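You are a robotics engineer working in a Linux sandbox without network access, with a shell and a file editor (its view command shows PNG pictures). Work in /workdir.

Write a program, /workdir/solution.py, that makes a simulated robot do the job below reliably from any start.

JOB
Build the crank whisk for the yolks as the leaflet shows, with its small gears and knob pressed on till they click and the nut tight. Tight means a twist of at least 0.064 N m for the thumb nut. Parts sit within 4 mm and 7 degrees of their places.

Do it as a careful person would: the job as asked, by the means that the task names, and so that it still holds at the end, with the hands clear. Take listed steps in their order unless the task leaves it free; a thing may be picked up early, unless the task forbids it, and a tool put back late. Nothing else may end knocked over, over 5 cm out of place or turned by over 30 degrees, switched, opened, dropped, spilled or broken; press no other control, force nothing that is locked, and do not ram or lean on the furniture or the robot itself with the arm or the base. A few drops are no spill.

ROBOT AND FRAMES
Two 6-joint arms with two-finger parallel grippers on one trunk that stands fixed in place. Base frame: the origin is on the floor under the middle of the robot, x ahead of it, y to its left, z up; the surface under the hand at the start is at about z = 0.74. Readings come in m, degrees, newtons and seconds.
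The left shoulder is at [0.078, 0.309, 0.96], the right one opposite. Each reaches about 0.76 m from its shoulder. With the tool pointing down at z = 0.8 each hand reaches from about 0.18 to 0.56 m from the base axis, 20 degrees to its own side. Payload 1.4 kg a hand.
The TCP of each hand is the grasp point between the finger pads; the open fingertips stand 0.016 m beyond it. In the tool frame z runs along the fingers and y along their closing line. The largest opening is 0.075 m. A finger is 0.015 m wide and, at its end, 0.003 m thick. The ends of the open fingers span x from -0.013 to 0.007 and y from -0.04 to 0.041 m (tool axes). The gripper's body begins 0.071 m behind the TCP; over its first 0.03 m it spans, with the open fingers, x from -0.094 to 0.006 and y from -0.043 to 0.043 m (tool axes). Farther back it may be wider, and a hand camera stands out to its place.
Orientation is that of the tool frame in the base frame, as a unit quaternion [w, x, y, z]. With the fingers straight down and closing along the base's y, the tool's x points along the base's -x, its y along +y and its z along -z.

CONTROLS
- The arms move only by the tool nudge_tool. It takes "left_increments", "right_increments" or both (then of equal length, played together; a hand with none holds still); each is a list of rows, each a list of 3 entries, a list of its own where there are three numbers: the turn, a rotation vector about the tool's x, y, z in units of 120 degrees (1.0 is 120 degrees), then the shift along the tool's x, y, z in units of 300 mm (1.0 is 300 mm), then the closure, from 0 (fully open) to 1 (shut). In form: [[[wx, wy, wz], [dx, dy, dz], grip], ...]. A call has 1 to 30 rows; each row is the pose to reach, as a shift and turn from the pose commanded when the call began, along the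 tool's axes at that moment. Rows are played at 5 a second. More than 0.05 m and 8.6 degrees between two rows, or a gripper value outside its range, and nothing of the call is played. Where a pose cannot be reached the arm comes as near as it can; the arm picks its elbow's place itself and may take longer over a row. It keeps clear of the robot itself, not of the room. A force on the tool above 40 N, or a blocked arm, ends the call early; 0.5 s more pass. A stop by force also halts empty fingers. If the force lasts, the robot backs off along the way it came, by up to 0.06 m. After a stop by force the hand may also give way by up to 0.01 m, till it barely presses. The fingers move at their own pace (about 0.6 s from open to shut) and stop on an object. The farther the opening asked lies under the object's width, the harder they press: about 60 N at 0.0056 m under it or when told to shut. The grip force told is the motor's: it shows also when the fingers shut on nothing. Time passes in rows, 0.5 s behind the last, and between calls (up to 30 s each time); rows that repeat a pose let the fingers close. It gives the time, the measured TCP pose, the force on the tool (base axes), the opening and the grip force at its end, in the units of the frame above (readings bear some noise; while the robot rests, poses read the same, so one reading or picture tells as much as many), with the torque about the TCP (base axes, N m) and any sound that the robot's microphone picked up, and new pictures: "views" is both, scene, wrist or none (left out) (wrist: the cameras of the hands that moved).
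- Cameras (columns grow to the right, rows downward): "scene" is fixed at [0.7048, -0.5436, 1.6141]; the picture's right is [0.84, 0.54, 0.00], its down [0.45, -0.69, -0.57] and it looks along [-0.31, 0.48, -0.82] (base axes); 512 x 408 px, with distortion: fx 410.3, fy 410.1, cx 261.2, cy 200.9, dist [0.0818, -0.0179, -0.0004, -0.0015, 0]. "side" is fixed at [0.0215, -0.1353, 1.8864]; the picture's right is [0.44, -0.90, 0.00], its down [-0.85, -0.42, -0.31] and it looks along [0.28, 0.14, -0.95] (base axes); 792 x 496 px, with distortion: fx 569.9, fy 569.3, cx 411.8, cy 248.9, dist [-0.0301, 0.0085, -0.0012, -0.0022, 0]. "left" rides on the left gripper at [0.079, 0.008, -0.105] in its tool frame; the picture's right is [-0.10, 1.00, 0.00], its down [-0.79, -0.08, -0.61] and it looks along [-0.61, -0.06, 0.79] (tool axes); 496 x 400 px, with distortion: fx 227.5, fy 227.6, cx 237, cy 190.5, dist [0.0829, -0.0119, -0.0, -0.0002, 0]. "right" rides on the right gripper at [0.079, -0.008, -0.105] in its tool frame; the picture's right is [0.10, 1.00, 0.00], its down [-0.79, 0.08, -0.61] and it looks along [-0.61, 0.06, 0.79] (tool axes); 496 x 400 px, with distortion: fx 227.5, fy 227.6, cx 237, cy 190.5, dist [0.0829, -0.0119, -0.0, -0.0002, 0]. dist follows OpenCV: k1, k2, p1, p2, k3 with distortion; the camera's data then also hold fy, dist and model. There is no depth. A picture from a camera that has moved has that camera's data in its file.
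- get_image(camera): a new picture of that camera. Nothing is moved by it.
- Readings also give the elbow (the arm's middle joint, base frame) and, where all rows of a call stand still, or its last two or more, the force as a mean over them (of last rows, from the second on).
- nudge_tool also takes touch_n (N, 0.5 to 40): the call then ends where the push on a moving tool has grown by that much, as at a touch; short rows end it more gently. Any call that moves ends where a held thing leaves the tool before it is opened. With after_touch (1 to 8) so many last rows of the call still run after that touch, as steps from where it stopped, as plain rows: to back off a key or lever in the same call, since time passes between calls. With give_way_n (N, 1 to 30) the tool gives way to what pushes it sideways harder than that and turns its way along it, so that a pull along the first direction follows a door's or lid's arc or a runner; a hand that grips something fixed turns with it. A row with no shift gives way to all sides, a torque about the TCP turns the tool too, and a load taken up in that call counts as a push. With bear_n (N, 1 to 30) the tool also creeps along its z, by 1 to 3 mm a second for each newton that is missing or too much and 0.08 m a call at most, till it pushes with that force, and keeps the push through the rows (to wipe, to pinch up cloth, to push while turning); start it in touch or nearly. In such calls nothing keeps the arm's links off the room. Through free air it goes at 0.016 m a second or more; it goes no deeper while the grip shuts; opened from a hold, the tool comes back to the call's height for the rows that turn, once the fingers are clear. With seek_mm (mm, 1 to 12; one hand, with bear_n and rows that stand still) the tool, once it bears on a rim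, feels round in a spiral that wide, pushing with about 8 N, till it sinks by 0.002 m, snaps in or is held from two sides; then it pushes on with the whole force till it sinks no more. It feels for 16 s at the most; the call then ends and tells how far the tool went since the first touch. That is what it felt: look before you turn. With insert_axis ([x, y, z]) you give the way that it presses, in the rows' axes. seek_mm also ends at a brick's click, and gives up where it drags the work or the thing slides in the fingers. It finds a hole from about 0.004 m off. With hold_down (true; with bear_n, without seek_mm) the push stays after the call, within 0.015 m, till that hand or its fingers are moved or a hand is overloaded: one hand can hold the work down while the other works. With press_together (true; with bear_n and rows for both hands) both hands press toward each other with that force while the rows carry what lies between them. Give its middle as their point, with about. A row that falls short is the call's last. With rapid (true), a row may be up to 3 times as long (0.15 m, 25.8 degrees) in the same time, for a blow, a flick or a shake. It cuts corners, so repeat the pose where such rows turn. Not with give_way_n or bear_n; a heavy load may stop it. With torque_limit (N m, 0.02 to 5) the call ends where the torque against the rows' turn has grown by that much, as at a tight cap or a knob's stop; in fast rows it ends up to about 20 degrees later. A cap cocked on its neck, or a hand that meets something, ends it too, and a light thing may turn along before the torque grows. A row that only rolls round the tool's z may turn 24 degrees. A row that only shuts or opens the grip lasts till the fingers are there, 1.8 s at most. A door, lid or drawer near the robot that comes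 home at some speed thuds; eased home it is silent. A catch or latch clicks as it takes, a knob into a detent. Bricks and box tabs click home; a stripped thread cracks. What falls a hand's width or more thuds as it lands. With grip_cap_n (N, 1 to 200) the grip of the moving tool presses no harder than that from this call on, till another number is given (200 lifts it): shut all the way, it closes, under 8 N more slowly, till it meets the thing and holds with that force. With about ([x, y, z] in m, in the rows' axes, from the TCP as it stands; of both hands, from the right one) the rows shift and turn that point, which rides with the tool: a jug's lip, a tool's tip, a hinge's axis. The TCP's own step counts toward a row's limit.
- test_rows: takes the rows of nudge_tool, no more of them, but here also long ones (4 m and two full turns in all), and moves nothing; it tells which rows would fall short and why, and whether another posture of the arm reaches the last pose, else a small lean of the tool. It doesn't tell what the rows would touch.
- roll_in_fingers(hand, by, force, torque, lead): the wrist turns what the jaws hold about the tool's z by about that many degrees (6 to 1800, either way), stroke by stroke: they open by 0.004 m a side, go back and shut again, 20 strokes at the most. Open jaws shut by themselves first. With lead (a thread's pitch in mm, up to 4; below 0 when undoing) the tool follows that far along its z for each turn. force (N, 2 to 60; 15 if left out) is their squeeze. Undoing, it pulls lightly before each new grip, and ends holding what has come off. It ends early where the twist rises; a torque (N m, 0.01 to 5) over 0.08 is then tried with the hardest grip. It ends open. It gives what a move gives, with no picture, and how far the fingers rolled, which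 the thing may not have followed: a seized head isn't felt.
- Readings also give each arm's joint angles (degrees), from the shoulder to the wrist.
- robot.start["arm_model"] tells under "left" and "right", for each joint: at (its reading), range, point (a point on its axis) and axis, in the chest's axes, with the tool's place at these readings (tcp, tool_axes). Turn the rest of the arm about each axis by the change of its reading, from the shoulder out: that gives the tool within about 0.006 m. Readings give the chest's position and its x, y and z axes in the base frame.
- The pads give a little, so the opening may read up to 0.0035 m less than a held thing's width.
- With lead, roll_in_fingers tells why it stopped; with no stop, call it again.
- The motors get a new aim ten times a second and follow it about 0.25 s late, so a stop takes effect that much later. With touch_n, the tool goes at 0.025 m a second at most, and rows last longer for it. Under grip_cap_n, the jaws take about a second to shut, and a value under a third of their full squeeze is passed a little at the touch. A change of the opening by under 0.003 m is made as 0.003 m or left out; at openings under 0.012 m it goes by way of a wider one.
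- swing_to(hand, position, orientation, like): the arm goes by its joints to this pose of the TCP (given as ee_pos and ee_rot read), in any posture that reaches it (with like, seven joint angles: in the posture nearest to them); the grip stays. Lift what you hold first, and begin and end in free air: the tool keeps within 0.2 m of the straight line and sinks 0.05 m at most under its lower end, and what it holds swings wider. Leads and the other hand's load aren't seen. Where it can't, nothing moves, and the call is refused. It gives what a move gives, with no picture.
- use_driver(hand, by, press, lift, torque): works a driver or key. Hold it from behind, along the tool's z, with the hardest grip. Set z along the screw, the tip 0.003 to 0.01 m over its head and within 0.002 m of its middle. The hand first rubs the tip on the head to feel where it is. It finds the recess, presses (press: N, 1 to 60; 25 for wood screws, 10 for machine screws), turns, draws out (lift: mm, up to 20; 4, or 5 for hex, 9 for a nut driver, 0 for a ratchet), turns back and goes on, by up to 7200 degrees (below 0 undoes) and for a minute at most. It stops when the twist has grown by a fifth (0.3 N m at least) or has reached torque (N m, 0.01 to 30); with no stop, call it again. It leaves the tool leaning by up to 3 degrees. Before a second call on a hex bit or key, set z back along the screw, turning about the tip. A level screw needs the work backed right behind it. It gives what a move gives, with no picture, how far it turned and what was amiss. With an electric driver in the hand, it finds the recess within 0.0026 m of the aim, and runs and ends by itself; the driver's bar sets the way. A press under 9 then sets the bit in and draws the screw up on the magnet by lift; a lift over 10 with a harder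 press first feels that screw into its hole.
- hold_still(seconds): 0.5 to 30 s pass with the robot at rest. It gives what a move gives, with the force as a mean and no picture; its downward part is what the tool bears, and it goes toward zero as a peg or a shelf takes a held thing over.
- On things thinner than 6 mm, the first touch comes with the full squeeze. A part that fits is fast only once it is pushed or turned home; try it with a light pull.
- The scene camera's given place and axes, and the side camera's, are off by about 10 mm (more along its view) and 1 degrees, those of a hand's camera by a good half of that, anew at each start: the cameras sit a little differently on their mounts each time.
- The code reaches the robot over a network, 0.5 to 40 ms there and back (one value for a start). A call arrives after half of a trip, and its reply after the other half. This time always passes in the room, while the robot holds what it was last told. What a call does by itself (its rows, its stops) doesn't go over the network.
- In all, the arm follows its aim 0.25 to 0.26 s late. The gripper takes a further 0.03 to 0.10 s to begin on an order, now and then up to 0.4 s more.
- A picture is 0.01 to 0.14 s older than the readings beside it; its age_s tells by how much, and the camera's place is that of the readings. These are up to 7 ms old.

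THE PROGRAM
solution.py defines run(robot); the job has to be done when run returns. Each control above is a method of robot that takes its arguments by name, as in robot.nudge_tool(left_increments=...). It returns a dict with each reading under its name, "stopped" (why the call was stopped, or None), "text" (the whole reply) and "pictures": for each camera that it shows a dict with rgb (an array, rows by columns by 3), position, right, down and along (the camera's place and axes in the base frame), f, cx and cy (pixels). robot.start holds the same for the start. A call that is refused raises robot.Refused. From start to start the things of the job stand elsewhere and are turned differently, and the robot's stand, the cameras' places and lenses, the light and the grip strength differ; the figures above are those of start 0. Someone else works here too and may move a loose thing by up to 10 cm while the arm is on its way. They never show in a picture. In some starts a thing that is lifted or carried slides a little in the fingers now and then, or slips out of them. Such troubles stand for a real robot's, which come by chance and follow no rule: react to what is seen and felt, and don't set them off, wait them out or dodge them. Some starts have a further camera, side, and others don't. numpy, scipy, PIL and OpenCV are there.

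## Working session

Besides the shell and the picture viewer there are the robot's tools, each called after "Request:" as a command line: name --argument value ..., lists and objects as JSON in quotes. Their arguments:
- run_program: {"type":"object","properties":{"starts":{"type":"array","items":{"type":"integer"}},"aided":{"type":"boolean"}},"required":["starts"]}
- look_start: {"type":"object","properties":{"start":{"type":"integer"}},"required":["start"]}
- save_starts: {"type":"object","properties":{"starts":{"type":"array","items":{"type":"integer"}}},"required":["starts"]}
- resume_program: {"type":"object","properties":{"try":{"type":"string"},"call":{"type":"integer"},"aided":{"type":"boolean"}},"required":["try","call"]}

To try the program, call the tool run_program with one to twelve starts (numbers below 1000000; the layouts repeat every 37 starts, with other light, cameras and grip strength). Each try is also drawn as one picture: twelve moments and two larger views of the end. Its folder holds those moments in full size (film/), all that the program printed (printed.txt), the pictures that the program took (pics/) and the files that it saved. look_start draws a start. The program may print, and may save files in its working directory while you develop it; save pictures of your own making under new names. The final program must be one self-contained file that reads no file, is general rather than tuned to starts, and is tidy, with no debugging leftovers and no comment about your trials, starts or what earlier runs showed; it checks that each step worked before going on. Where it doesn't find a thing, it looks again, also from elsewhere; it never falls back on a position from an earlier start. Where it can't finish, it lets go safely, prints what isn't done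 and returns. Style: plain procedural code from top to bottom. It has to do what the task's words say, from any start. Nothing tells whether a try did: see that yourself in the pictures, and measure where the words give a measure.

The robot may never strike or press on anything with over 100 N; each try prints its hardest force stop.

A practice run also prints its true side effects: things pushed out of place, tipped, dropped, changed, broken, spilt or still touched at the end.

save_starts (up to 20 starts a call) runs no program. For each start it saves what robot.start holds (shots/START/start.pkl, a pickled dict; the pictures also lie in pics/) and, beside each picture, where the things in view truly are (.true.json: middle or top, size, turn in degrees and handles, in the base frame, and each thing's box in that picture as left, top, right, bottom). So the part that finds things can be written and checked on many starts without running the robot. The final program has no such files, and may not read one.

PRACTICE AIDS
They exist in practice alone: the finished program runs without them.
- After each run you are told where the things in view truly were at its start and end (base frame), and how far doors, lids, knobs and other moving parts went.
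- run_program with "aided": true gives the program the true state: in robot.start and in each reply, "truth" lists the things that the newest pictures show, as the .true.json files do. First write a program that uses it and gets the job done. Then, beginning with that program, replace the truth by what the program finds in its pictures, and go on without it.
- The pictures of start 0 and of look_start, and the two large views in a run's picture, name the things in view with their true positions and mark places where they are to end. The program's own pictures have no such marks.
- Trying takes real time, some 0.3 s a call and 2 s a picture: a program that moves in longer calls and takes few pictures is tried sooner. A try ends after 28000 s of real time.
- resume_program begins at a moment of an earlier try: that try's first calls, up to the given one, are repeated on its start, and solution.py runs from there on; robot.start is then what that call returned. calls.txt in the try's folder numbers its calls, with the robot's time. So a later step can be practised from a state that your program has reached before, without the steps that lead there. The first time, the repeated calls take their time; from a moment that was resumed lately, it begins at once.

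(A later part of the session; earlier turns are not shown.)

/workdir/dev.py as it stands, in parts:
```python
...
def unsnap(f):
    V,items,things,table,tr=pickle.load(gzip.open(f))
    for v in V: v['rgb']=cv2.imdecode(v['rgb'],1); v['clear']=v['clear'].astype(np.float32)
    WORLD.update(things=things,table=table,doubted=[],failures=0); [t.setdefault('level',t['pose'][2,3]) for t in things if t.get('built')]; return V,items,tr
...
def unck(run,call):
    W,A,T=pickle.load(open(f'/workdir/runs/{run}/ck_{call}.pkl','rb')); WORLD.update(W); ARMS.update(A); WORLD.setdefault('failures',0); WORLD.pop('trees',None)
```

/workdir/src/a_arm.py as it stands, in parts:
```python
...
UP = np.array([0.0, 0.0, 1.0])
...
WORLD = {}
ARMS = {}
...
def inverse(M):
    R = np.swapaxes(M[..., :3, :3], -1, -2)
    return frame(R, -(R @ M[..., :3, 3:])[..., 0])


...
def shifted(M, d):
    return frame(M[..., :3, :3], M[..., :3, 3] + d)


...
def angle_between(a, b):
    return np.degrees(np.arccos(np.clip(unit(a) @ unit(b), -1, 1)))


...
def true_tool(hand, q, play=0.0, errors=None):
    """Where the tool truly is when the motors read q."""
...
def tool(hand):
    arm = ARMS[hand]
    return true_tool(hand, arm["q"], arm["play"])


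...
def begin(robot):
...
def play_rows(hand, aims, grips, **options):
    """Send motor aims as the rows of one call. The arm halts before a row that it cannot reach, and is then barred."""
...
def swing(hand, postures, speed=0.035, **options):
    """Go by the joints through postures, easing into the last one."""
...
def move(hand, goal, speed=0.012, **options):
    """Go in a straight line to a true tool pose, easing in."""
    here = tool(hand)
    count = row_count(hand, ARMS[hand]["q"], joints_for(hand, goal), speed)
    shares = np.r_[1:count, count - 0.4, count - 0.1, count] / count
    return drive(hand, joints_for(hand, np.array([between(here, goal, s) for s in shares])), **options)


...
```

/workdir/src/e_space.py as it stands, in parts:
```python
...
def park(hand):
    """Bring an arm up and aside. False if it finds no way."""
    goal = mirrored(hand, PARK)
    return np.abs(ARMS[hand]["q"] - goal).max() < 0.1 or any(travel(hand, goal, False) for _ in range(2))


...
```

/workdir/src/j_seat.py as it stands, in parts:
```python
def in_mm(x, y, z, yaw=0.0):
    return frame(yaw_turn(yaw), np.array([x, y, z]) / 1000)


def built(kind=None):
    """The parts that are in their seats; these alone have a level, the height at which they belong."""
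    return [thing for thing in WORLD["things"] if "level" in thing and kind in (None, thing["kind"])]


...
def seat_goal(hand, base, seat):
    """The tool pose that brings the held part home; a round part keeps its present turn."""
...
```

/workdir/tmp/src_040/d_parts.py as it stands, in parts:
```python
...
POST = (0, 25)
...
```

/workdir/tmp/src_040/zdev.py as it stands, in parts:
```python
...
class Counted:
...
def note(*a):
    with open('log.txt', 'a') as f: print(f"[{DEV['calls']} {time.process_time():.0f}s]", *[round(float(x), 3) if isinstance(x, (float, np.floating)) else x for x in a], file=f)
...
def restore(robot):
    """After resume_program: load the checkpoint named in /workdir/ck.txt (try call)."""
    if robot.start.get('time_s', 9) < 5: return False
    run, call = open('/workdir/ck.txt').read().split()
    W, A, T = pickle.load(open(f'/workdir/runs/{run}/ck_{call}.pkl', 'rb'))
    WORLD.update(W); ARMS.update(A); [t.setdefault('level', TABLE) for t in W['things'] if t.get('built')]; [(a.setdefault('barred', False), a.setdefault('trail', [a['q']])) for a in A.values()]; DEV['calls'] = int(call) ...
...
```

```bash
cd /workdir && cat src/g_look.py && W=200 ./L 043_start100 | head -30
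```

```text
# Postures of the left arm, high over the table, that tell the errors of its joints apart.
SURVEY = np.radians([[49, 12, 14, -31, -39, 71], [40, 28, -13, -20, -27, 62], [32, 25, -16, -26, -1, 50],
                     [30, 23, 10, -18, 27, -53], [19, 48, -28, -23, 34, -72], [23, 38, -34, -18, 6, -79],
                     [-9, -30, 39, -30, -11, -89], [-48, 39, -22, -31, 35, -60], [-35, 44, -38, -14, -1, -66],
                     [-30, 38, -16, -19, 31, -76], [-25, 41, -20, -16, 30, -65], [-6, 32, -27, -26, 0, 11],
                     [-17, 17, 10, -21, -31, 74], [-48, 14, 6, -18, 7, 89]])


def view_postures(hand, points, near, far):
    """Random postures in which a hand's camera sees one of the points past its fingers, and the camera's poses."""
    random, count = WORLD["random"], len(points)
    wrist = np.radians(random.uniform((-15, -85, -65, -105), (15, 35, 65, 105), (count, 4)))
    wrist[:, 0] += np.radians(heading((points - shoulder(hand)).T))
    R = Rotation.from_euler("ZYX", wrist[:, :3]).as_matrix() @ turn(wrist[:, 3:] * UP) @ DOWN
    sight = unit(random.uniform((-0.65, -0.4, 1), (-0.17, 0.4, 1), (count, 3))) * random.uniform(near, far, (count, 1))
    q = rough_joints(hand, frame(R, points - np.einsum("nij,nj->ni", R, sight + camera_mount(hand)[:3, 3])))
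    q = q[joint_margin(q) > 5]
    return q, true_tool(hand, q) @ camera_mount(hand, ARMS[hand]["errors"])


def in_picture(hand, cameras, points, gap):
    """For each pose of a hand's camera, which points lie in its picture clear of the fingers and the robot's stand."""
    view, eyes = ARMS[hand]["view"], cameras[:, None, :3, 3]
    own = (points - eyes) @ cameras[:, :3, :3]
    over = (eyes[..., 0] > 0.175) | (np.cross((0.175, 0, 0.86) - eyes, points - eyes)[..., 1] < 0)
    return over * sample(clear_area(dict(view, gap=gap), 8), project(dict(lens=view["lens"], camera=np.eye(4)), own))


def placed_balls(hand, q):
    """Centres and radii of the balls that fill an arm in a posture."""
    balls = hand_balls(ARMS[hand]["gap"])
    centres, radii = arm_balls(hand, q)
    return np.r_[place(true_tool(hand, q), balls[:, :3]), centres], np.r_[balls[:, 3], radii]


def look_past(hand, farthest=1.0):
    """A picture in which what the other arm hides, up to some distance, is left out."""
    view = look(hand)
    centres, radii = placed_balls(OTHER[hand], ARMS[OTHER[hand]]["q"])
    depths = (centres - view["camera"][:3, 3]) @ view["camera"][:3, 2]
    near = (depths > 0.03) & (np.linalg.norm(centres - view["camera"][:3, 3], axis=1) < farthest)
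    sizes = 1.5 + 1.2 * view["lens"]["f"] * radii[near] / depths[near]
    for spot, size in zip(np.round(8 * project(view, centres[near])), np.round(8 * sizes)):
        cv2.circle(view["clear"], (int(spot[0]), int(spot[1])), int(size), 0, -1, shift=3)
    return view


def open_sight(eyes, points, centres, radii):
    """The share of some points that balls do not hide, for each of some eyes."""
    sight = points - eyes[:, None]
    lengths = np.linalg.norm(sight, axis=-1, keepdims=True)
    along = (sight / lengths) @ np.swapaxes(centres - eyes[:, None], 1, 2)
    aside = ((centres - eyes[:, None]) ** 2).sum(-1)[:, None] - along ** 2
    return 1 - ((aside < (1.2 * radii) ** 2) & (along > 0) & (along < lengths)).any(-1).mean(-1)


def viewpoints(hands, points, distance, slope, unlike, subject, beside):
    """The best few hands and postures for seeing some points from about some distance."""
    middle, options = (points.min(0) + points.max(0)) / 2, []
    others = obstacles(subject).data
    others = others[(np.linalg.norm(others - middle, axis=1) < distance) & (others[:, 2] > points[:, 2].min() + 0.01)]
    others = others[::max(1, len(others) // 300)]
    for hand in hands:
        q, cameras = view_postures(hand, np.tile(middle, (2500, 1)), distance, 1.7 * distance)
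        sight = middle - cameras[:, :3, 3]
        length = np.linalg.norm(sight, axis=1)
        merit = distance / length / (1 + ((np.degrees(np.arcsin(-sight[:, 2] / length)) - slope) / 25) ** 2)
        merit *= in_picture(hand, cameras, points, ARMS[hand]["gap"]).mean(1) ** 3
        merit /= 1 + 0.4 * np.linalg.norm((q - ARMS[hand]["q"]) * JOINT_REACH, axis=1)
        if unlike is not None:
            merit *= 0.15 + np.cross(unit(sight * (1, 1, 0)), unit((middle - unlike[:3, 3]) * (1, 1, 0)))[:, 2] ** 2
        for other in beside:
            merit *= np.interp(arms_apart(hand, q, other), (0.015, 0.016, 0.06), (0, 0.7, 1))
        best = np.argsort(-merit)[:min(250, np.count_nonzero(merit))]
        best = best[posture_room(hand, q[best], other=False) > 0.015][:60]
        centres, radii = placed_balls(OTHER[hand], beside[0]) if len(beside) else (np.zeros((0, 3)), np.zeros(0))
        shares = open_sight(cameras[best, :3, 3], points, np.r_[centres, others], np.r_[radii, np.full(len(others), 0.002)])
        options += [(-merit[k] * (0.05 + share) ** 1.5, hand, k, q[k]) for k, share in zip(best, shares)]
    return [(hand, q) for _, hand, _, q in sorted(options)[:6]]


def peer(hands, points, distance, slope, unlike=None, subject=None, beside=()):
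    """Bring the best placed free camera to see some points, and return its hand.

    slope is the wanted angle of the view under the level; unlike is a camera whose view this one
    should cross; beside are postures of the other arm to keep clear of.
    """
    for scale in (1, 1.3, 1.7):
        for hand, q in viewpoints(hands, points, scale * distance, slope, unlike, subject, beside):
            if travel(hand, q, make_way=not len(beside), rest=2):
                return hand
        note("  no view", scale, hands)  #dev
    raise Trouble("no camera can get a view")


def skin_points(kind, pose, count=40):
    return place(pose, SKINS[kind][np.linspace(0, len(SKINS[kind]) - 1, count).astype(int)])


def in_sight(thing, view):
    """The share of a thing that no other known thing hides in a picture."""
    others = obstacles(thing).data
    return open_sight(view["camera"][None, :3, 3], skin_points(thing["kind"], thing["pose"]), others, 0.0015)[0]


def free_hands():
    return [hand for hand in SIDE if ARMS[hand]["held"] is None]


def close_views(thing, slope=50):
    """Two close pictures of a thing from different sides."""
    points, views = skin_points(thing["kind"], thing["pose"]), []
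    distance = 0.15 + 0.45 * np.ptp(SKINS[thing["kind"]], axis=0).max()
    beside = [arm["q"] for arm in ARMS.values() if arm["held"] is not None]
    for _ in range(2):
        hand = peer(free_hands(), points, distance, slope, views[0]["camera"] if views else None, thing, beside)
        views.append(look_past(hand))
    return views


def table_cells(step):
    """Places on the table within reach and in front of the leaflet."""
    cells = shift_grid(1.2, step, [TABLE])
    reach = np.min([np.linalg.norm((cells - shoulder(hand))[:, :2], axis=1) for hand in SIDE], 0)
    keep = on_table(cells, 0.005) & (reach < 0.73)
    for thing in WORLD["things"]:
        if thing["kind"] == "leaflet":
            own = place(inverse(thing["pose"]), cells)
            keep &= (own[:, 2] > 0) | (np.abs(own[:, 0]) > 0.21)
    return cells[keep]


def sweep(cells):
    """Pictures from above all parts that show each of some places twice."""
    WORLD["floor"] = TABLE + 0.09
    options, qualities, chosen, views = [], [], {hand: [] for hand in SIDE}, []
    for hand in free_hands():
        q, cameras = view_postures(hand, cells[WORLD["random"].integers(len(cells), size=3000)], 0.21, 0.3)
        low = np.flatnonzero(true_tool(hand, q)[:, 2, 3] > TABLE + 0.12)[:500]
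        low = low[posture_room(hand, q[low], other=False) > 0.02]
        sight = cells - cameras[low, None, :3, 3]
        length = np.linalg.norm(sight, axis=-1)
        clear = in_picture(hand, cameras[low], cells + 0.01 * UP, 0.075)
        qualities += list(clear * np.minimum(0.28 / length, 1) ** 4 * (sight[..., 2] < -0.5 * length))
        options += [(hand, posture) for posture in q[low]]
    need = np.full(len(cells), 2.0)
    for _ in range(20 if options else 0):
        gains = (np.minimum(qualities, need) * need).sum(1)
        if gains.max() < min(8, 0.15 * len(cells)):
            break
        hand, q = options[gains.argmax()]
        chosen[hand].append(q)
        need = np.maximum(need - qualities[gains.argmax()], 0)
        qualities[gains.argmax()] *= 0
    try:
        for hand, postures in chosen.items():
            while postures:
                nearest = np.linalg.norm((postures - ARMS[hand]["q"]) * JOINT_REACH, axis=1).argmin()
                if travel(hand, postures.pop(nearest), grip=0.0, rest=2):
                    views.append(look_past(hand))
    finally:
        WORLD["floor"] = TABLE
    return views


def survey():
    """Calibrate both arms on the table's grain, then find the table, the furniture and the parts."""
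    views = []
    for hand in ("right", "left"):
        ARMS[hand]["errors"] = ERROR_MEAN.copy()
        swing(OTHER[hand], mirrored(OTHER[hand], PARK))
        for k, q in enumerate(SURVEY):
            swing(hand, mirrored(hand, q), grip=float(k % 2), rest=2)
            views.append(look(hand))
    swing("left", PARK, grip=0.0)
    calibrate(views)
    for hand in SIDE:
        fit_mount(hand, views)
    if calibrate(views) > 1.5:
        raise Trouble("the cameras could not be calibrated")
    for view in views:
        mount = camera_mount(view["hand"], ARMS[view["hand"]]["errors"])
        ARMS[view["hand"]]["view"] = dict(lens=view["lens"], rgb=view["rgb"], tool=np.eye(4), camera=mount)
    find_room(views)
    cells = table_cells(0.03)
    views += sweep(cells)
    misfit = calibrate(views)
    find_room(views)
    keep_survey(views, misfit)  #dev
    find_parts(views, cells.min(0)[:2] - 0.03, cells.max(0)[:2] + 0.03, 0.6, 3)
    for kind in missing_kinds()[:1]:
        seek(kind)
== 043_start100
[160 48s] survey 48 0.271
[223 257s] seek 2 ['beater'] {'beater': ['b0.00', 'b0.00', 'b0.00', 'b0.00', 'b0.51', 'b0.00', 'b0.00', 'b0.57']}
[293 332s] seek 2 [] {'beater': ['b0.00', 'b0.78', 'b0.00', 'b0.00', 'b0.00', 'b0.00', 'b0.00', 'b0.00', 'b0.00']}
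[293 332s] CHECKPOINT survey
[303 335s] inspect bowl [0.98, 1.15] trust 1.15 moved [-1.31 1.38 0.05] tilt 0.233
[303 341s] place 0.409 0.409 [0.43 0.16] 180.0
[309 342s] inspect small gear [2.13, 2.13] trust 2.128 moved [0.51 0.17 -0.02] tilt 0.026
[315 343s] inspect crank [1.34] trust 1.337 moved [0.09 -0.21 -0.19] tilt 10.614
[321 345s] inspect beater [1.27, 1.13] trust 1.266 moved [2.11 1.22 -0.15] tilt 106.104
[325 345s] in sight 1.0
[325 345s] hover bowl 1.285 [2.31 -1.77 -0.23]
[336 345s] gripped bowl gap 4.7 51.1 off [0.79 0.84 -0.71]
[346 345s] put bowl [-0.66 0.33 0.18] gap 4.7
[356 350s] inspect bowl [0.92, 1.31] trust 1.312 moved [2.89 -0.33 -0.17] tilt 0.199
[362 351s] inspect beater [1.48] trust 1.48 moved [-1.12 -1.81 0.31] tilt 105.203
[362 353s] plan beater left direct 5.218 cost 5.218 lean 72 take 1.026 own 3.262 
[366 353s] in sight 1.0
[366 354s] hover beater 1.472 [0.88 1.24 -1.54]
[381 354s] gripped beater gap 4.7 51.0 off [0.46 0.23 -1.2 ]
[393 356s] base bowl 1.257 [1.6 1.29 0.65] [[-0.9, 1.0, -1.7], [-0.4, 0.4, -0.3]]
[393 356s] hold beater 1.282 [-0.75 -0.99 2.04 1.35 0. 0.49]
[393 356s] room [20.22 20.27] [5.23] 0.913
[401 356s] CHECKPOINT over beater
[407 357s] base bowl 1.152 [-0.26 -0.05 0.07] [[-1.9, -1.9, -0.7], [0.5, 0.5, -0.7]]
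[407 358s] hold beater 0.992 [0.17 2.35 0.71 -0.44 2.33 0.15]
[407 358s] change [-0.1 2.45 -0.37 -0.67 2.25 0.3 ]
[415 359s] base bowl 1.152 [0.01 -0.28 -0.18] [[-0.3, -2.4, -1.0], [0.1, 0.5, -0.4]]
[415 359s] hold beater 1.153 [-0.09 1.03 -0.47 0.42 0.33 -0.11]
[415 359s] change [-0.82 1.05 0.2 -0.33 0.21 -0.19]
```

```bash
cd /workdir && cat dev.py | head -60; ls runs/043_start100/ | grep -i nut; sed -n 1410,1442p runs/043_start100/calls.txt | cut -c1-220
```

```text
import glob,pickle,time,sys,os
for _f in sorted(glob.glob('/workdir/src/[a-y]_*.py')): exec(compile(open(_f).read(),_f,'exec'))
np.set_printoptions(precision=2,suppress=True,linewidth=170)
WORLD.update(floor=TABLE,random=np.random.default_rng(0),things=[],doubted=[],failures=0)
def note(*a): pass
def snap(*a,**k): pass
def reset():
    for h in SIDE: ARMS[h]=dict(errors=ERROR_MEAN.copy(),held=None)
def bgr(im): return cv2.cvtColor(im,cv2.COLOR_RGB2BGR)
def tile(ims,cols,path='/workdir/tmp/a.png'):
    H=max(i.shape[0] for i in ims); W=max(i.shape[1] for i in ims); rows=(len(ims)+cols-1)//cols
    M=np.zeros((rows*H,cols*W,3),np.uint8)
    for k,i in enumerate(ims): M[k//cols*H:k//cols*H+i.shape[0],k%cols*W:k%cols*W+i.shape[1]]=i if i.ndim==3 else i[...,None]
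    cv2.imwrite(path,bgr(M))
def show_err(h):
    e=ARMS[h]['errors']; sc=np.r_[[1000]*3,[57.3]*9,[1000]*3,[57.3]*7,1]; at=0 if h=='left' else 23
    print(h,e*sc); print('  +-',np.sqrt(np.diag(WORLD['doubt']))[at:at+23]*sc)
def virt(v,P,size,px=300,gamma=.75):
    """upright virtual pinhole view centred on P"""
    eye=v['camera'][:3,3]; d=unit(P-eye); r=unit(np.cross(d,UP)); dn=np.cross(d,r); a=(np.arange(px)-px/2+.5)*size/px
    uv=project(v,P+a[None,:,None]*r+a[:,None,None]*dn).astype(np.float32)
    im=cv2.remap(v['rgb'],uv,None,cv2.INTER_CUBIC); im=(255*(im/255)**gamma).astype(np.uint8)
    def to(Q):
        X=np.asarray(Q)-eye; X=X/(X@d)[...,None]*np.linalg.norm(P-eye); return np.stack([X@r,X@dn],-1)*px/size+px/2-.5
    return im,to
def overlay(v,solids,pose,size,px=300,covers=(),centre=None,label=''):
    P,_=part_edges(solids,pose,v,covers); c=(P.min(0)+P.max(0))/2 if centre is None else centre
    im,to=virt(v,c,size,px)
    for p in to(P): cv2.circle(im,tuple(np.round(p*8).astype(int)),6,(255,0,255),-1,cv2.LINE_AA,3)
    cv2.putText(im,label,(3,12),0,.4,(255,255,0)); return im
def load(name):
    D=pickle.load(open(name,'rb')); V,tr,E=D[:3]; reset()
    for h in SIDE: ARMS[h]['errors']=E[h][0] if isinstance(E[h],tuple) else E[h]; ARMS[h]['mount']=None
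    for v in V: v['clear']=clear_area(v); v.setdefault('tag','survey')
    return V,tr
import gzip
def unsnap(f):
    V,items,things,table,tr=pickle.load(gzip.open(f))
    for v in V: v['rgb']=cv2.imdecode(v['rgb'],1); v['clear']=v['clear'].astype(np.float32)
    WORLD.update(things=things,table=table,doubted=[],failures=0); [t.setdefault('level',t['pose'][2,3]) for t in things if t.get('built')]; return V,items,tr
def true_pose(kind,tr):
    name,off={'bowl':('beating bowl',(0,0,.044)),'lid':('gear lid',(-.0267,0,.0393)),'crank':('crank arm',(.025,0,.01))}[kind]
    T=[t for t in tr if t['name']==name]
    if not T: return None
    R=yaw_turn(T[0]['yaw']); return frame(R,np.array(T[0]['centre'])-R@off)
def unck(run,call):
    W,A,T=pickle.load(open(f'/workdir/runs/{run}/ck_{call}.pkl','rb')); WORLD.update(W); ARMS.update(A); WORLD.setdefault('failures',0); WORLD.pop('trees',None)
s1135_inspectnut.jpg
s1135_inspectnut.pgz
s1378_inspectnut.jpg
s1378_inspectnut.pgz
s1382_hovernut.jpg
s1382_hovernut.pgz
s1405_seatnut.jpg
s1405_seatnut.pgz
s1425_seatnut.jpg
s1425_seatnut.pgz
s1539_seatnut.jpg
s1539_seatnut.pgz
s1549_seatnut.jpg
s1549_seatnut.pgz
s1661_seatnut.jpg
s1661_seatnut.pgz
s1683_inspectnut.jpg
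s1683_inspectnut.pgz
s1699_inspectnut.jpg
s1699_inspectnut.pgz
s1707_hovernut.jpg
s1707_hovernut.pgz
s1728_seatnut.jpg
s1728_seatnut.pgz
s1752_seatnut.jpg
s1752_seatnut.pgz
s1762_seatnut.jpg
s1762_seatnut.pgz
s1874_seatnut.jpg
s1874_seatnut.pgz
s1896_checknut.jpg
s1896_checknut.pgz
s1904_checknut.jpg
s1904_checknut.pgz
s1924_checknut.jpg
s1924_checknut.pgz
s1944_checknut.jpg
s1944_checknut.pgz
s1964_checknut.jpg
s1964_checknut.pgz
s1984_checknut.jpg
s1984_checknut.pgz
s2002_checknut.jpg
s2002_checknut.pgz
s2022_checknut.jpg
s2022_checknut.pgz
s2042_checknut.jpg
s2042_checknut.pgz
s2060_checknut.jpg
s2060_checknut.pgz
s2078_checknut.jpg
s2078_checknut.pgz
s2096_checknut.jpg
s2096_checknut.pgz
s2116_checknut.jpg
s2116_checknut.pgz
1410 1827.0 s test_rows
1411 1828.3 s nudge_tool
1412 1828.3 s test_rows
1413 1829.6 s nudge_tool
1414 1829.6 s test_rows
1415 1831.3 s nudge_tool
1416 1831.3 s test_rows
1417 1832.7 s nudge_tool
1418 1832.7 s test_rows
1419 1834.0 s nudge_tool
1420 1834.0 s test_rows
1421 1835.3 s nudge_tool
1422 1835.3 s test_rows
1423 1836.6 s nudge_tool
1424 1836.6 s get_image
1425 1836.7 s get_image
1426 1840.2 s test_rows
1427 1841.6 s nudge_tool
1428 1841.6 s test_rows
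1429 1842.9 s nudge_tool
1430 1842.9 s test_rows
1431 1844.2 s nudge_tool
1432 1844.2 s test_rows
1433 1845.5 s nudge_tool
1434 1845.5 s test_rows
1435 1847.0 s nudge_tool
1436 1847.1 s test_rows
1437 1848.8 s nudge_tool
1438 1848.8 s test_rows
1439 1850.9 s nudge_tool
1440 1850.9 s test_rows
1441 1852.2 s nudge_tool
1442 1852.2 s test_rows
```

```bash
cd /workdir && cat > t90.py <<'EOF'
from dev import *
for n in (1405,1425,1539,1549,1661,1752,1762,1874):
    V,items,tr=unsnap(f'runs/043_start100/s{n}_seatnut.pgz')
    M=inverse(items[1][1]@in_mm(*POST,73.5))@items[0][1]
    print(n,1000*M[:3,3], 'world', 1000*(items[0][1]-items[1][1]@in_mm(*POST,73.5))[:3,3], angle_between(M[:3,2],UP))
unck('043_start100',1415)
a=ARMS['right']; print(np.degrees(a['q']),np.degrees(a['aim']),np.degrees(a['sag']), a['hold'])
lid=built('lid')[0]; print(lid['pose'])
print(1000*(tool('right')@a['hold']-lid['pose']@in_mm(*POST,73.5))[:3,3])
unck('043_start100',1370)
a=ARMS['right']; print(np.degrees(a['q']),np.degrees(a['aim']),np.degrees(a['sag']))
unck('043_start100',1742)
a=ARMS['right']; print(np.degrees(a['q']),np.degrees(a['aim']),np.degrees(a['sag']))
unck('043_start100',1896)
a=ARMS['right']; print(np.degrees(a['q']),np.degrees(a['aim']),np.degrees(a['sag']))
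EOF
python t90.py; W=200 ./L 043_start100 | grep -E "plan|room|sink|insert" | head -60
```

```text
1405 [ 1.63 -1.79 19.94] world [-1.75  1.69 19.94] 0.8802832862831165
1425 [-2.83 -3.98  8.48] world [2.55 4.16 8.48] 0.3080934038595033
1539 [-3.56 -4.77  5.43] world [3.26 4.99 5.43] 0.543061302496755
1549 [-2.99 -3.16  9.3 ] world [2.77 3.36 9.3 ] 0.2779116601296847
1661 [-4.52 -4.23  5.66] world [4.23 4.52 5.66] 0.6695485658095096
1752 [-2.4  -2.96 11.46] world [ 2.2   3.11 11.46] 0.6298271220008856
1762 [0.46 1.49 1.16] world [-0.37 -1.51  1.16] 0.973103075865068
1874 [-0.35  0.94  0.8 ] world [ 0.39 -0.93  0.8 ] 0.4685786201424973
[ 49.26  54.18 -46.68 -41.01  -2.09   4.34] [ 48.99  55.34 -48.56 -40.79  -2.11   4.76] [-0.18  1.33 -1.68  0.29  0.11  0.25] [[-0.81  0.13 -0.58  0.01]
 [ 0.15  0.99  0.01  0.  ]
 [ 0.57 -0.08 -0.82  0.02]
 [ 0.    0.    0.    1.  ]]
[[-1.    0.06 -0.    0.44]
 [-0.06 -1.    0.    0.17]
 [-0.    0.    1.    0.82]
 [ 0.    0.    0.    1.  ]]
[-0.49 -0.7  11.55]
[-40.75 -19.6   14.59 -17.37   0.3  -39.22] [-40.21 -19.94  15.34 -18.29   0.36 -39.68] [ 0.3   0.21  0.66 -1.24  0.08 -0.22]
[ 49.56  62.91 -64.55 -28.99  -2.89   4.36] [ 49.26  70.39 -79.1  -22.41  -2.63   4.72] [ -0.17   9.43 -18.66   8.84   0.13   0.18]
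[ -9.67  24.09 -47.58  -2.83  -0.29 -24.56] [ -9.48  25.36 -49.94  -1.3   -0.22 -24.84] [ -0.2   21.83 -45.09  22.46   0.33   0.06]
[362 353s] plan beater left direct 5.218 cost 5.218 lean 72 take 1.026 own 3.262 
[393 356s] room [20.22 20.27] [5.23] 0.913
[439 360s] sink -1.0 -0.325 [0.76 0.2 ]
[445 362s] insert error [0.49 -1.96 0.44 0. ]
[560 464s] plan beater left direct inf cost 9.258 lean 126 take 1.508 own 5.67 stage
[613 475s] plan beater left direct 4.944 cost 4.944 lean 72 take 0.991 own 3.262 
[642 477s] room [22.69 23.02] [5.24] 0.855
[686 480s] sink -1.0 -0.336 [0.31 0.14]
[692 482s] insert error [0.89 -0.78 0.72 0. ]
[712 502s] plan lid left direct 2.711 cost 2.711 lean 42 take 0.559 own 1.562 
[745 506s] room [31.64 25.77] [12.] 0.567
[785 513s] sink -3.0 1.502 [1.7 0.75]
[791 515s] insert error [2.74 1.59 0.62 -0.73]
[809 521s] plan small gear left direct 3.583 cost 3.583 lean 0 take 0.901 own 1.755 
[838 525s] room [25.78 22.97] [2.56] 1.106
[860 527s] sink 2.0 0.951 [-0.16 0.23]
[866 529s] insert error [0.11 0.84 0.58 0. ]
[896 537s] plan small gear left direct 5.964 cost 5.964 lean 48 take 1.317 own 3.683 
[925 541s] room [41.48 41.48] [2.87] 0.921
[951 543s] sink 2.0 1.628 [-0.29 -0.44]
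[957 545s] insert error [0.61 0.87 0.43 0. ]
[1012 557s] plan drive gear right direct 2.433 cost 2.433 lean 42 take 0.421 own 1.562 
[1037 561s] room [51.31 41.02] [4.36] 0.449
[1077 564s] sink 40.0 51.032 [-0.56 -0.01]
[1097 564s] sink 0.896 1.724 [-1.13 -0.5 ]
[1103 566s] insert error [0.73 -0.4 0.26 0. ]
[1129 584s] plan cover right direct inf cost 5.289 lean 42 take 0.506 own 2.144 stage
[1192 592s] plan cover right direct 3.051 cost 3.051 lean 36 take 0.45 own 1.993 
[1225 596s] room [36.21 32.3 ] [5.52] 0.648
[1265 598s] sink -6.0 1.823 [-1.29 -0.95]
[1271 601s] insert error [1.6 -0.28 0.2 1.64]
[1293 607s] plan crank left direct 2.927 cost 2.927 lean 18 take 0.936 own 1.245 
[1322 611s] room [25.62 21.43] [1.68] 0.95
[1350 613s] sink 0.0 -0.089 [0. -0.59]
[1356 616s] insert error [0.4 -0.4 0.3 -0.18]
[1378 623s] plan nut right direct 2.792 cost 2.792 lean 36 take 0.707 own 1.517 
[1405 628s] room [23.85 20.72] [7.81] 0.694
[1439 632s] sink -1.5 6.661 [1.7 2.21]
[1451 632s] sink -2.339 6.548 [2.52 1.96]
[1465 632s] sink -2.452 6.513 [2.1 2.99]
[1477 632s] sink -2.487 6.635 [2.99 1.93]
[1489 632s] sink -2.365 6.597 [1.86 2.62]
[1503 632s] sink -2.403 6.726 [2. 2.17]
[1515 632s] sink -2.274 6.48 [1.69 2.69]
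[1521 632s] sink -1.894 6.307 [2.19 2.48]
[1527 632s] sink -2.1 6.473 [2.3 2.4]
[1533 632s] sink -2.495 6.711 [1.49 1.99]
[1539 636s] insert error [5.96 5.43 0.54 0. ]
[1561 640s] sink -1.5 6.747 [2.07 2.9 ]
[1571 640s] sink -2.253 6.562 [2.99 2.76]
[1585 640s] sink -2.438 6.662 [1.83 2.06]
[1601 640s] sink -6.338 5.643 [0.16 -0.57]
[1611 640s] sink -3.357 6.985 [2.36 2.94]
[1625 640s] sink -2.015 6.436 [2. 3.38]
[1637 640s] sink -2.564 6.752 [1.87 2.28]
[1643 641s] sink -1.776 7.266 [2.83 0.96]
[1649 641s] sink -2.056 6.865 [2.52 1.26]
[1655 641s] sink -2.671 6.798 [2.82 1.14]
[1661 645s] insert error [6.19 5.66 0.67 0. ]
[1699 653s] plan nut right direct 3.312 cost 3.312 lean 36 take 0.704 own 2.021 
```

```bash
cd /workdir && cat build.sh final.sh && cat > src/exp15.py <<'EOF'
def run(robot):
    robot = Counted(robot)
    begin(robot); restore(robot)
    h='right'; arm=ARMS[h]; lid=built('lid')[0]; seat=in_mm(*POST,73.5)
    goal=shifted(seat_goal(h,lid,seat),UP*0.0105)
    def show(tag,g):
        r=WORLD['reply']
        note(tag,'err',1000*(tool(h)-g)[:3,3],'q',np.degrees(arm['q']),'aim-q',np.degrees(arm['aim']-arm['q']),'sag',np.degrees(arm['sag']),'F',r[h+'_force'], r[h+'_joint angles'])
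    show('begin',goal)
    for k in range(6):
        move(h,goal); show('move',goal)
    for k in range(3):
        play_rows(h,[arm['aim']]*5,[arm['grip']]*5); show('wait',goal)
    g=shifted(goal,UP*0.03)
    for k in range(8):
        move(h,g); show('high',g)
    for k in range(3):
        play_rows(h,[arm['aim']]*5,[arm['grip']]*5); show('wait',g)
    park('left')
    for k in range(4):
        move(h,g); show('high, parked',g)
    # radial sweep without sag
    q0=arm['q'].copy(); arm['sag']=np.zeros(6)
    for j3 in (-40,-30,-20,-30,-40,-45,-50,-55,-60,-63,-66,-69,-63,-55,-45,-35):
        q=q0.copy(); q[2]=np.radians(j3); q[1]=q0[1]-0.5*(q[2]-q0[2])-0.03; q[3]=q0[1]+q0[2]+q0[3]-q[1]-q[2]
        swing(h,q,speed=0.01,free=False); show('sweep %d'%j3,true_tool(h,q))
        play_rows(h,[arm['aim']]*8,[arm['grip']]*8); show('   wait',true_tool(h,q))
EOF
./build.sh src/zdev.py src/exp15.py; echo "043_start100 1415" > ck.txt
```

```text
#!/bin/bash
# build.sh [extra files]: concatenates src/[a-y]_*.py and the extras into solution.py
cd /workdir; cat src/[a-y]_*.py "$@" > solution.py; python3 -m py_compile solution.py && wc -l solution.py
#!/bin/bash
# final.sh: builds the self-contained solution.py without dev lines
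cd /workdir; cat src/[a-y]_*.py | grep -v '#dev$' > solution.py; python3 -m py_compile solution.py && wc -l solution.py; python3 -m pyflakes solution.py 2>/dev/null; grep -n 'note(\|snap(\|checkpoint(\|DEV\|traceback' solution.py
3030 solution.py
```

Request:
resume_program --try "043_start100" --call 1415 --aided true

```text
start 100: the program ran to its end; ended at 1930 s after 94 calls; force stops 0; side effects: whisk nut is still touched; picture: runs/044_start100/film.png
truly, at the start (base frame, m): beating bowl middle [0.534, 0.166, 0.784], turned -95.0 degrees; wire beater middle [0.484, 0.321, 0.765], turned -172.0 degrees; wire beater middle [0.705, 0.216, 0.756], turned 58.0 degrees; gear lid middle [0.614, 0.487, 0.789], turned -29.0 degrees; drive gear middle [0.65, -0.233, 0.776], turned -176.0 degrees; gear cover middle [0.625, -0.106, 0.767], turned -88.0 degrees; crank arm middle [0.466, 0.002, 0.757], turned 83.0 degrees; small gear middle [0.457, -0.247, 0.758], turned -18.0 degrees; small gear middle [0.347, 0.059, 0.748], turned 110.0 degrees; thumb nut middle [0.596, -0.327, 0.747], turned -98.0 degrees; crank knob middle [0.327, -0.184, 0.752], turned -46.0 degrees; gear board middle [0.518, -0.15, 0.745], turned -90.0 degrees; beater board middle [0.497, 0.432, 0.753], turned -92.0 degrees
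truly, at the end (base frame, m): beating bowl middle [0.436, 0.159, 0.784], turned -176.0 degrees; wire beater middle [0.414, 0.174, 0.796], turned 114.0 degrees; wire beater middle [0.456, 0.177, 0.796], turned -11.0 degrees; gear lid middle [0.463, 0.162, 0.857], turned -176.0 degrees; drive gear middle [0.438, 0.135, 0.859], turned -137.0 degrees; gear cover middle [0.437, 0.162, 0.85], turned -176.0 degrees; crank arm middle [0.422, 0.156, 0.879], turned 128.0 degrees; small gear middle [0.457, 0.177, 0.842], turned -20.0 degrees; small gear middle [0.415, 0.175, 0.842], turned -65.0 degrees; thumb nut middle [0.417, 0.112, 0.943], turned -37.0 degrees; crank knob middle [0.327, -0.184, 0.752], turned -46.0 degrees; gear board middle [0.518, -0.15, 0.745], turned -90.0 degrees; beater board middle [0.497, 0.432, 0.753], turned -92.0 degrees; whisk leaflet middle [0.841, 0.101, 0.873], turned -90.0 degrees
```

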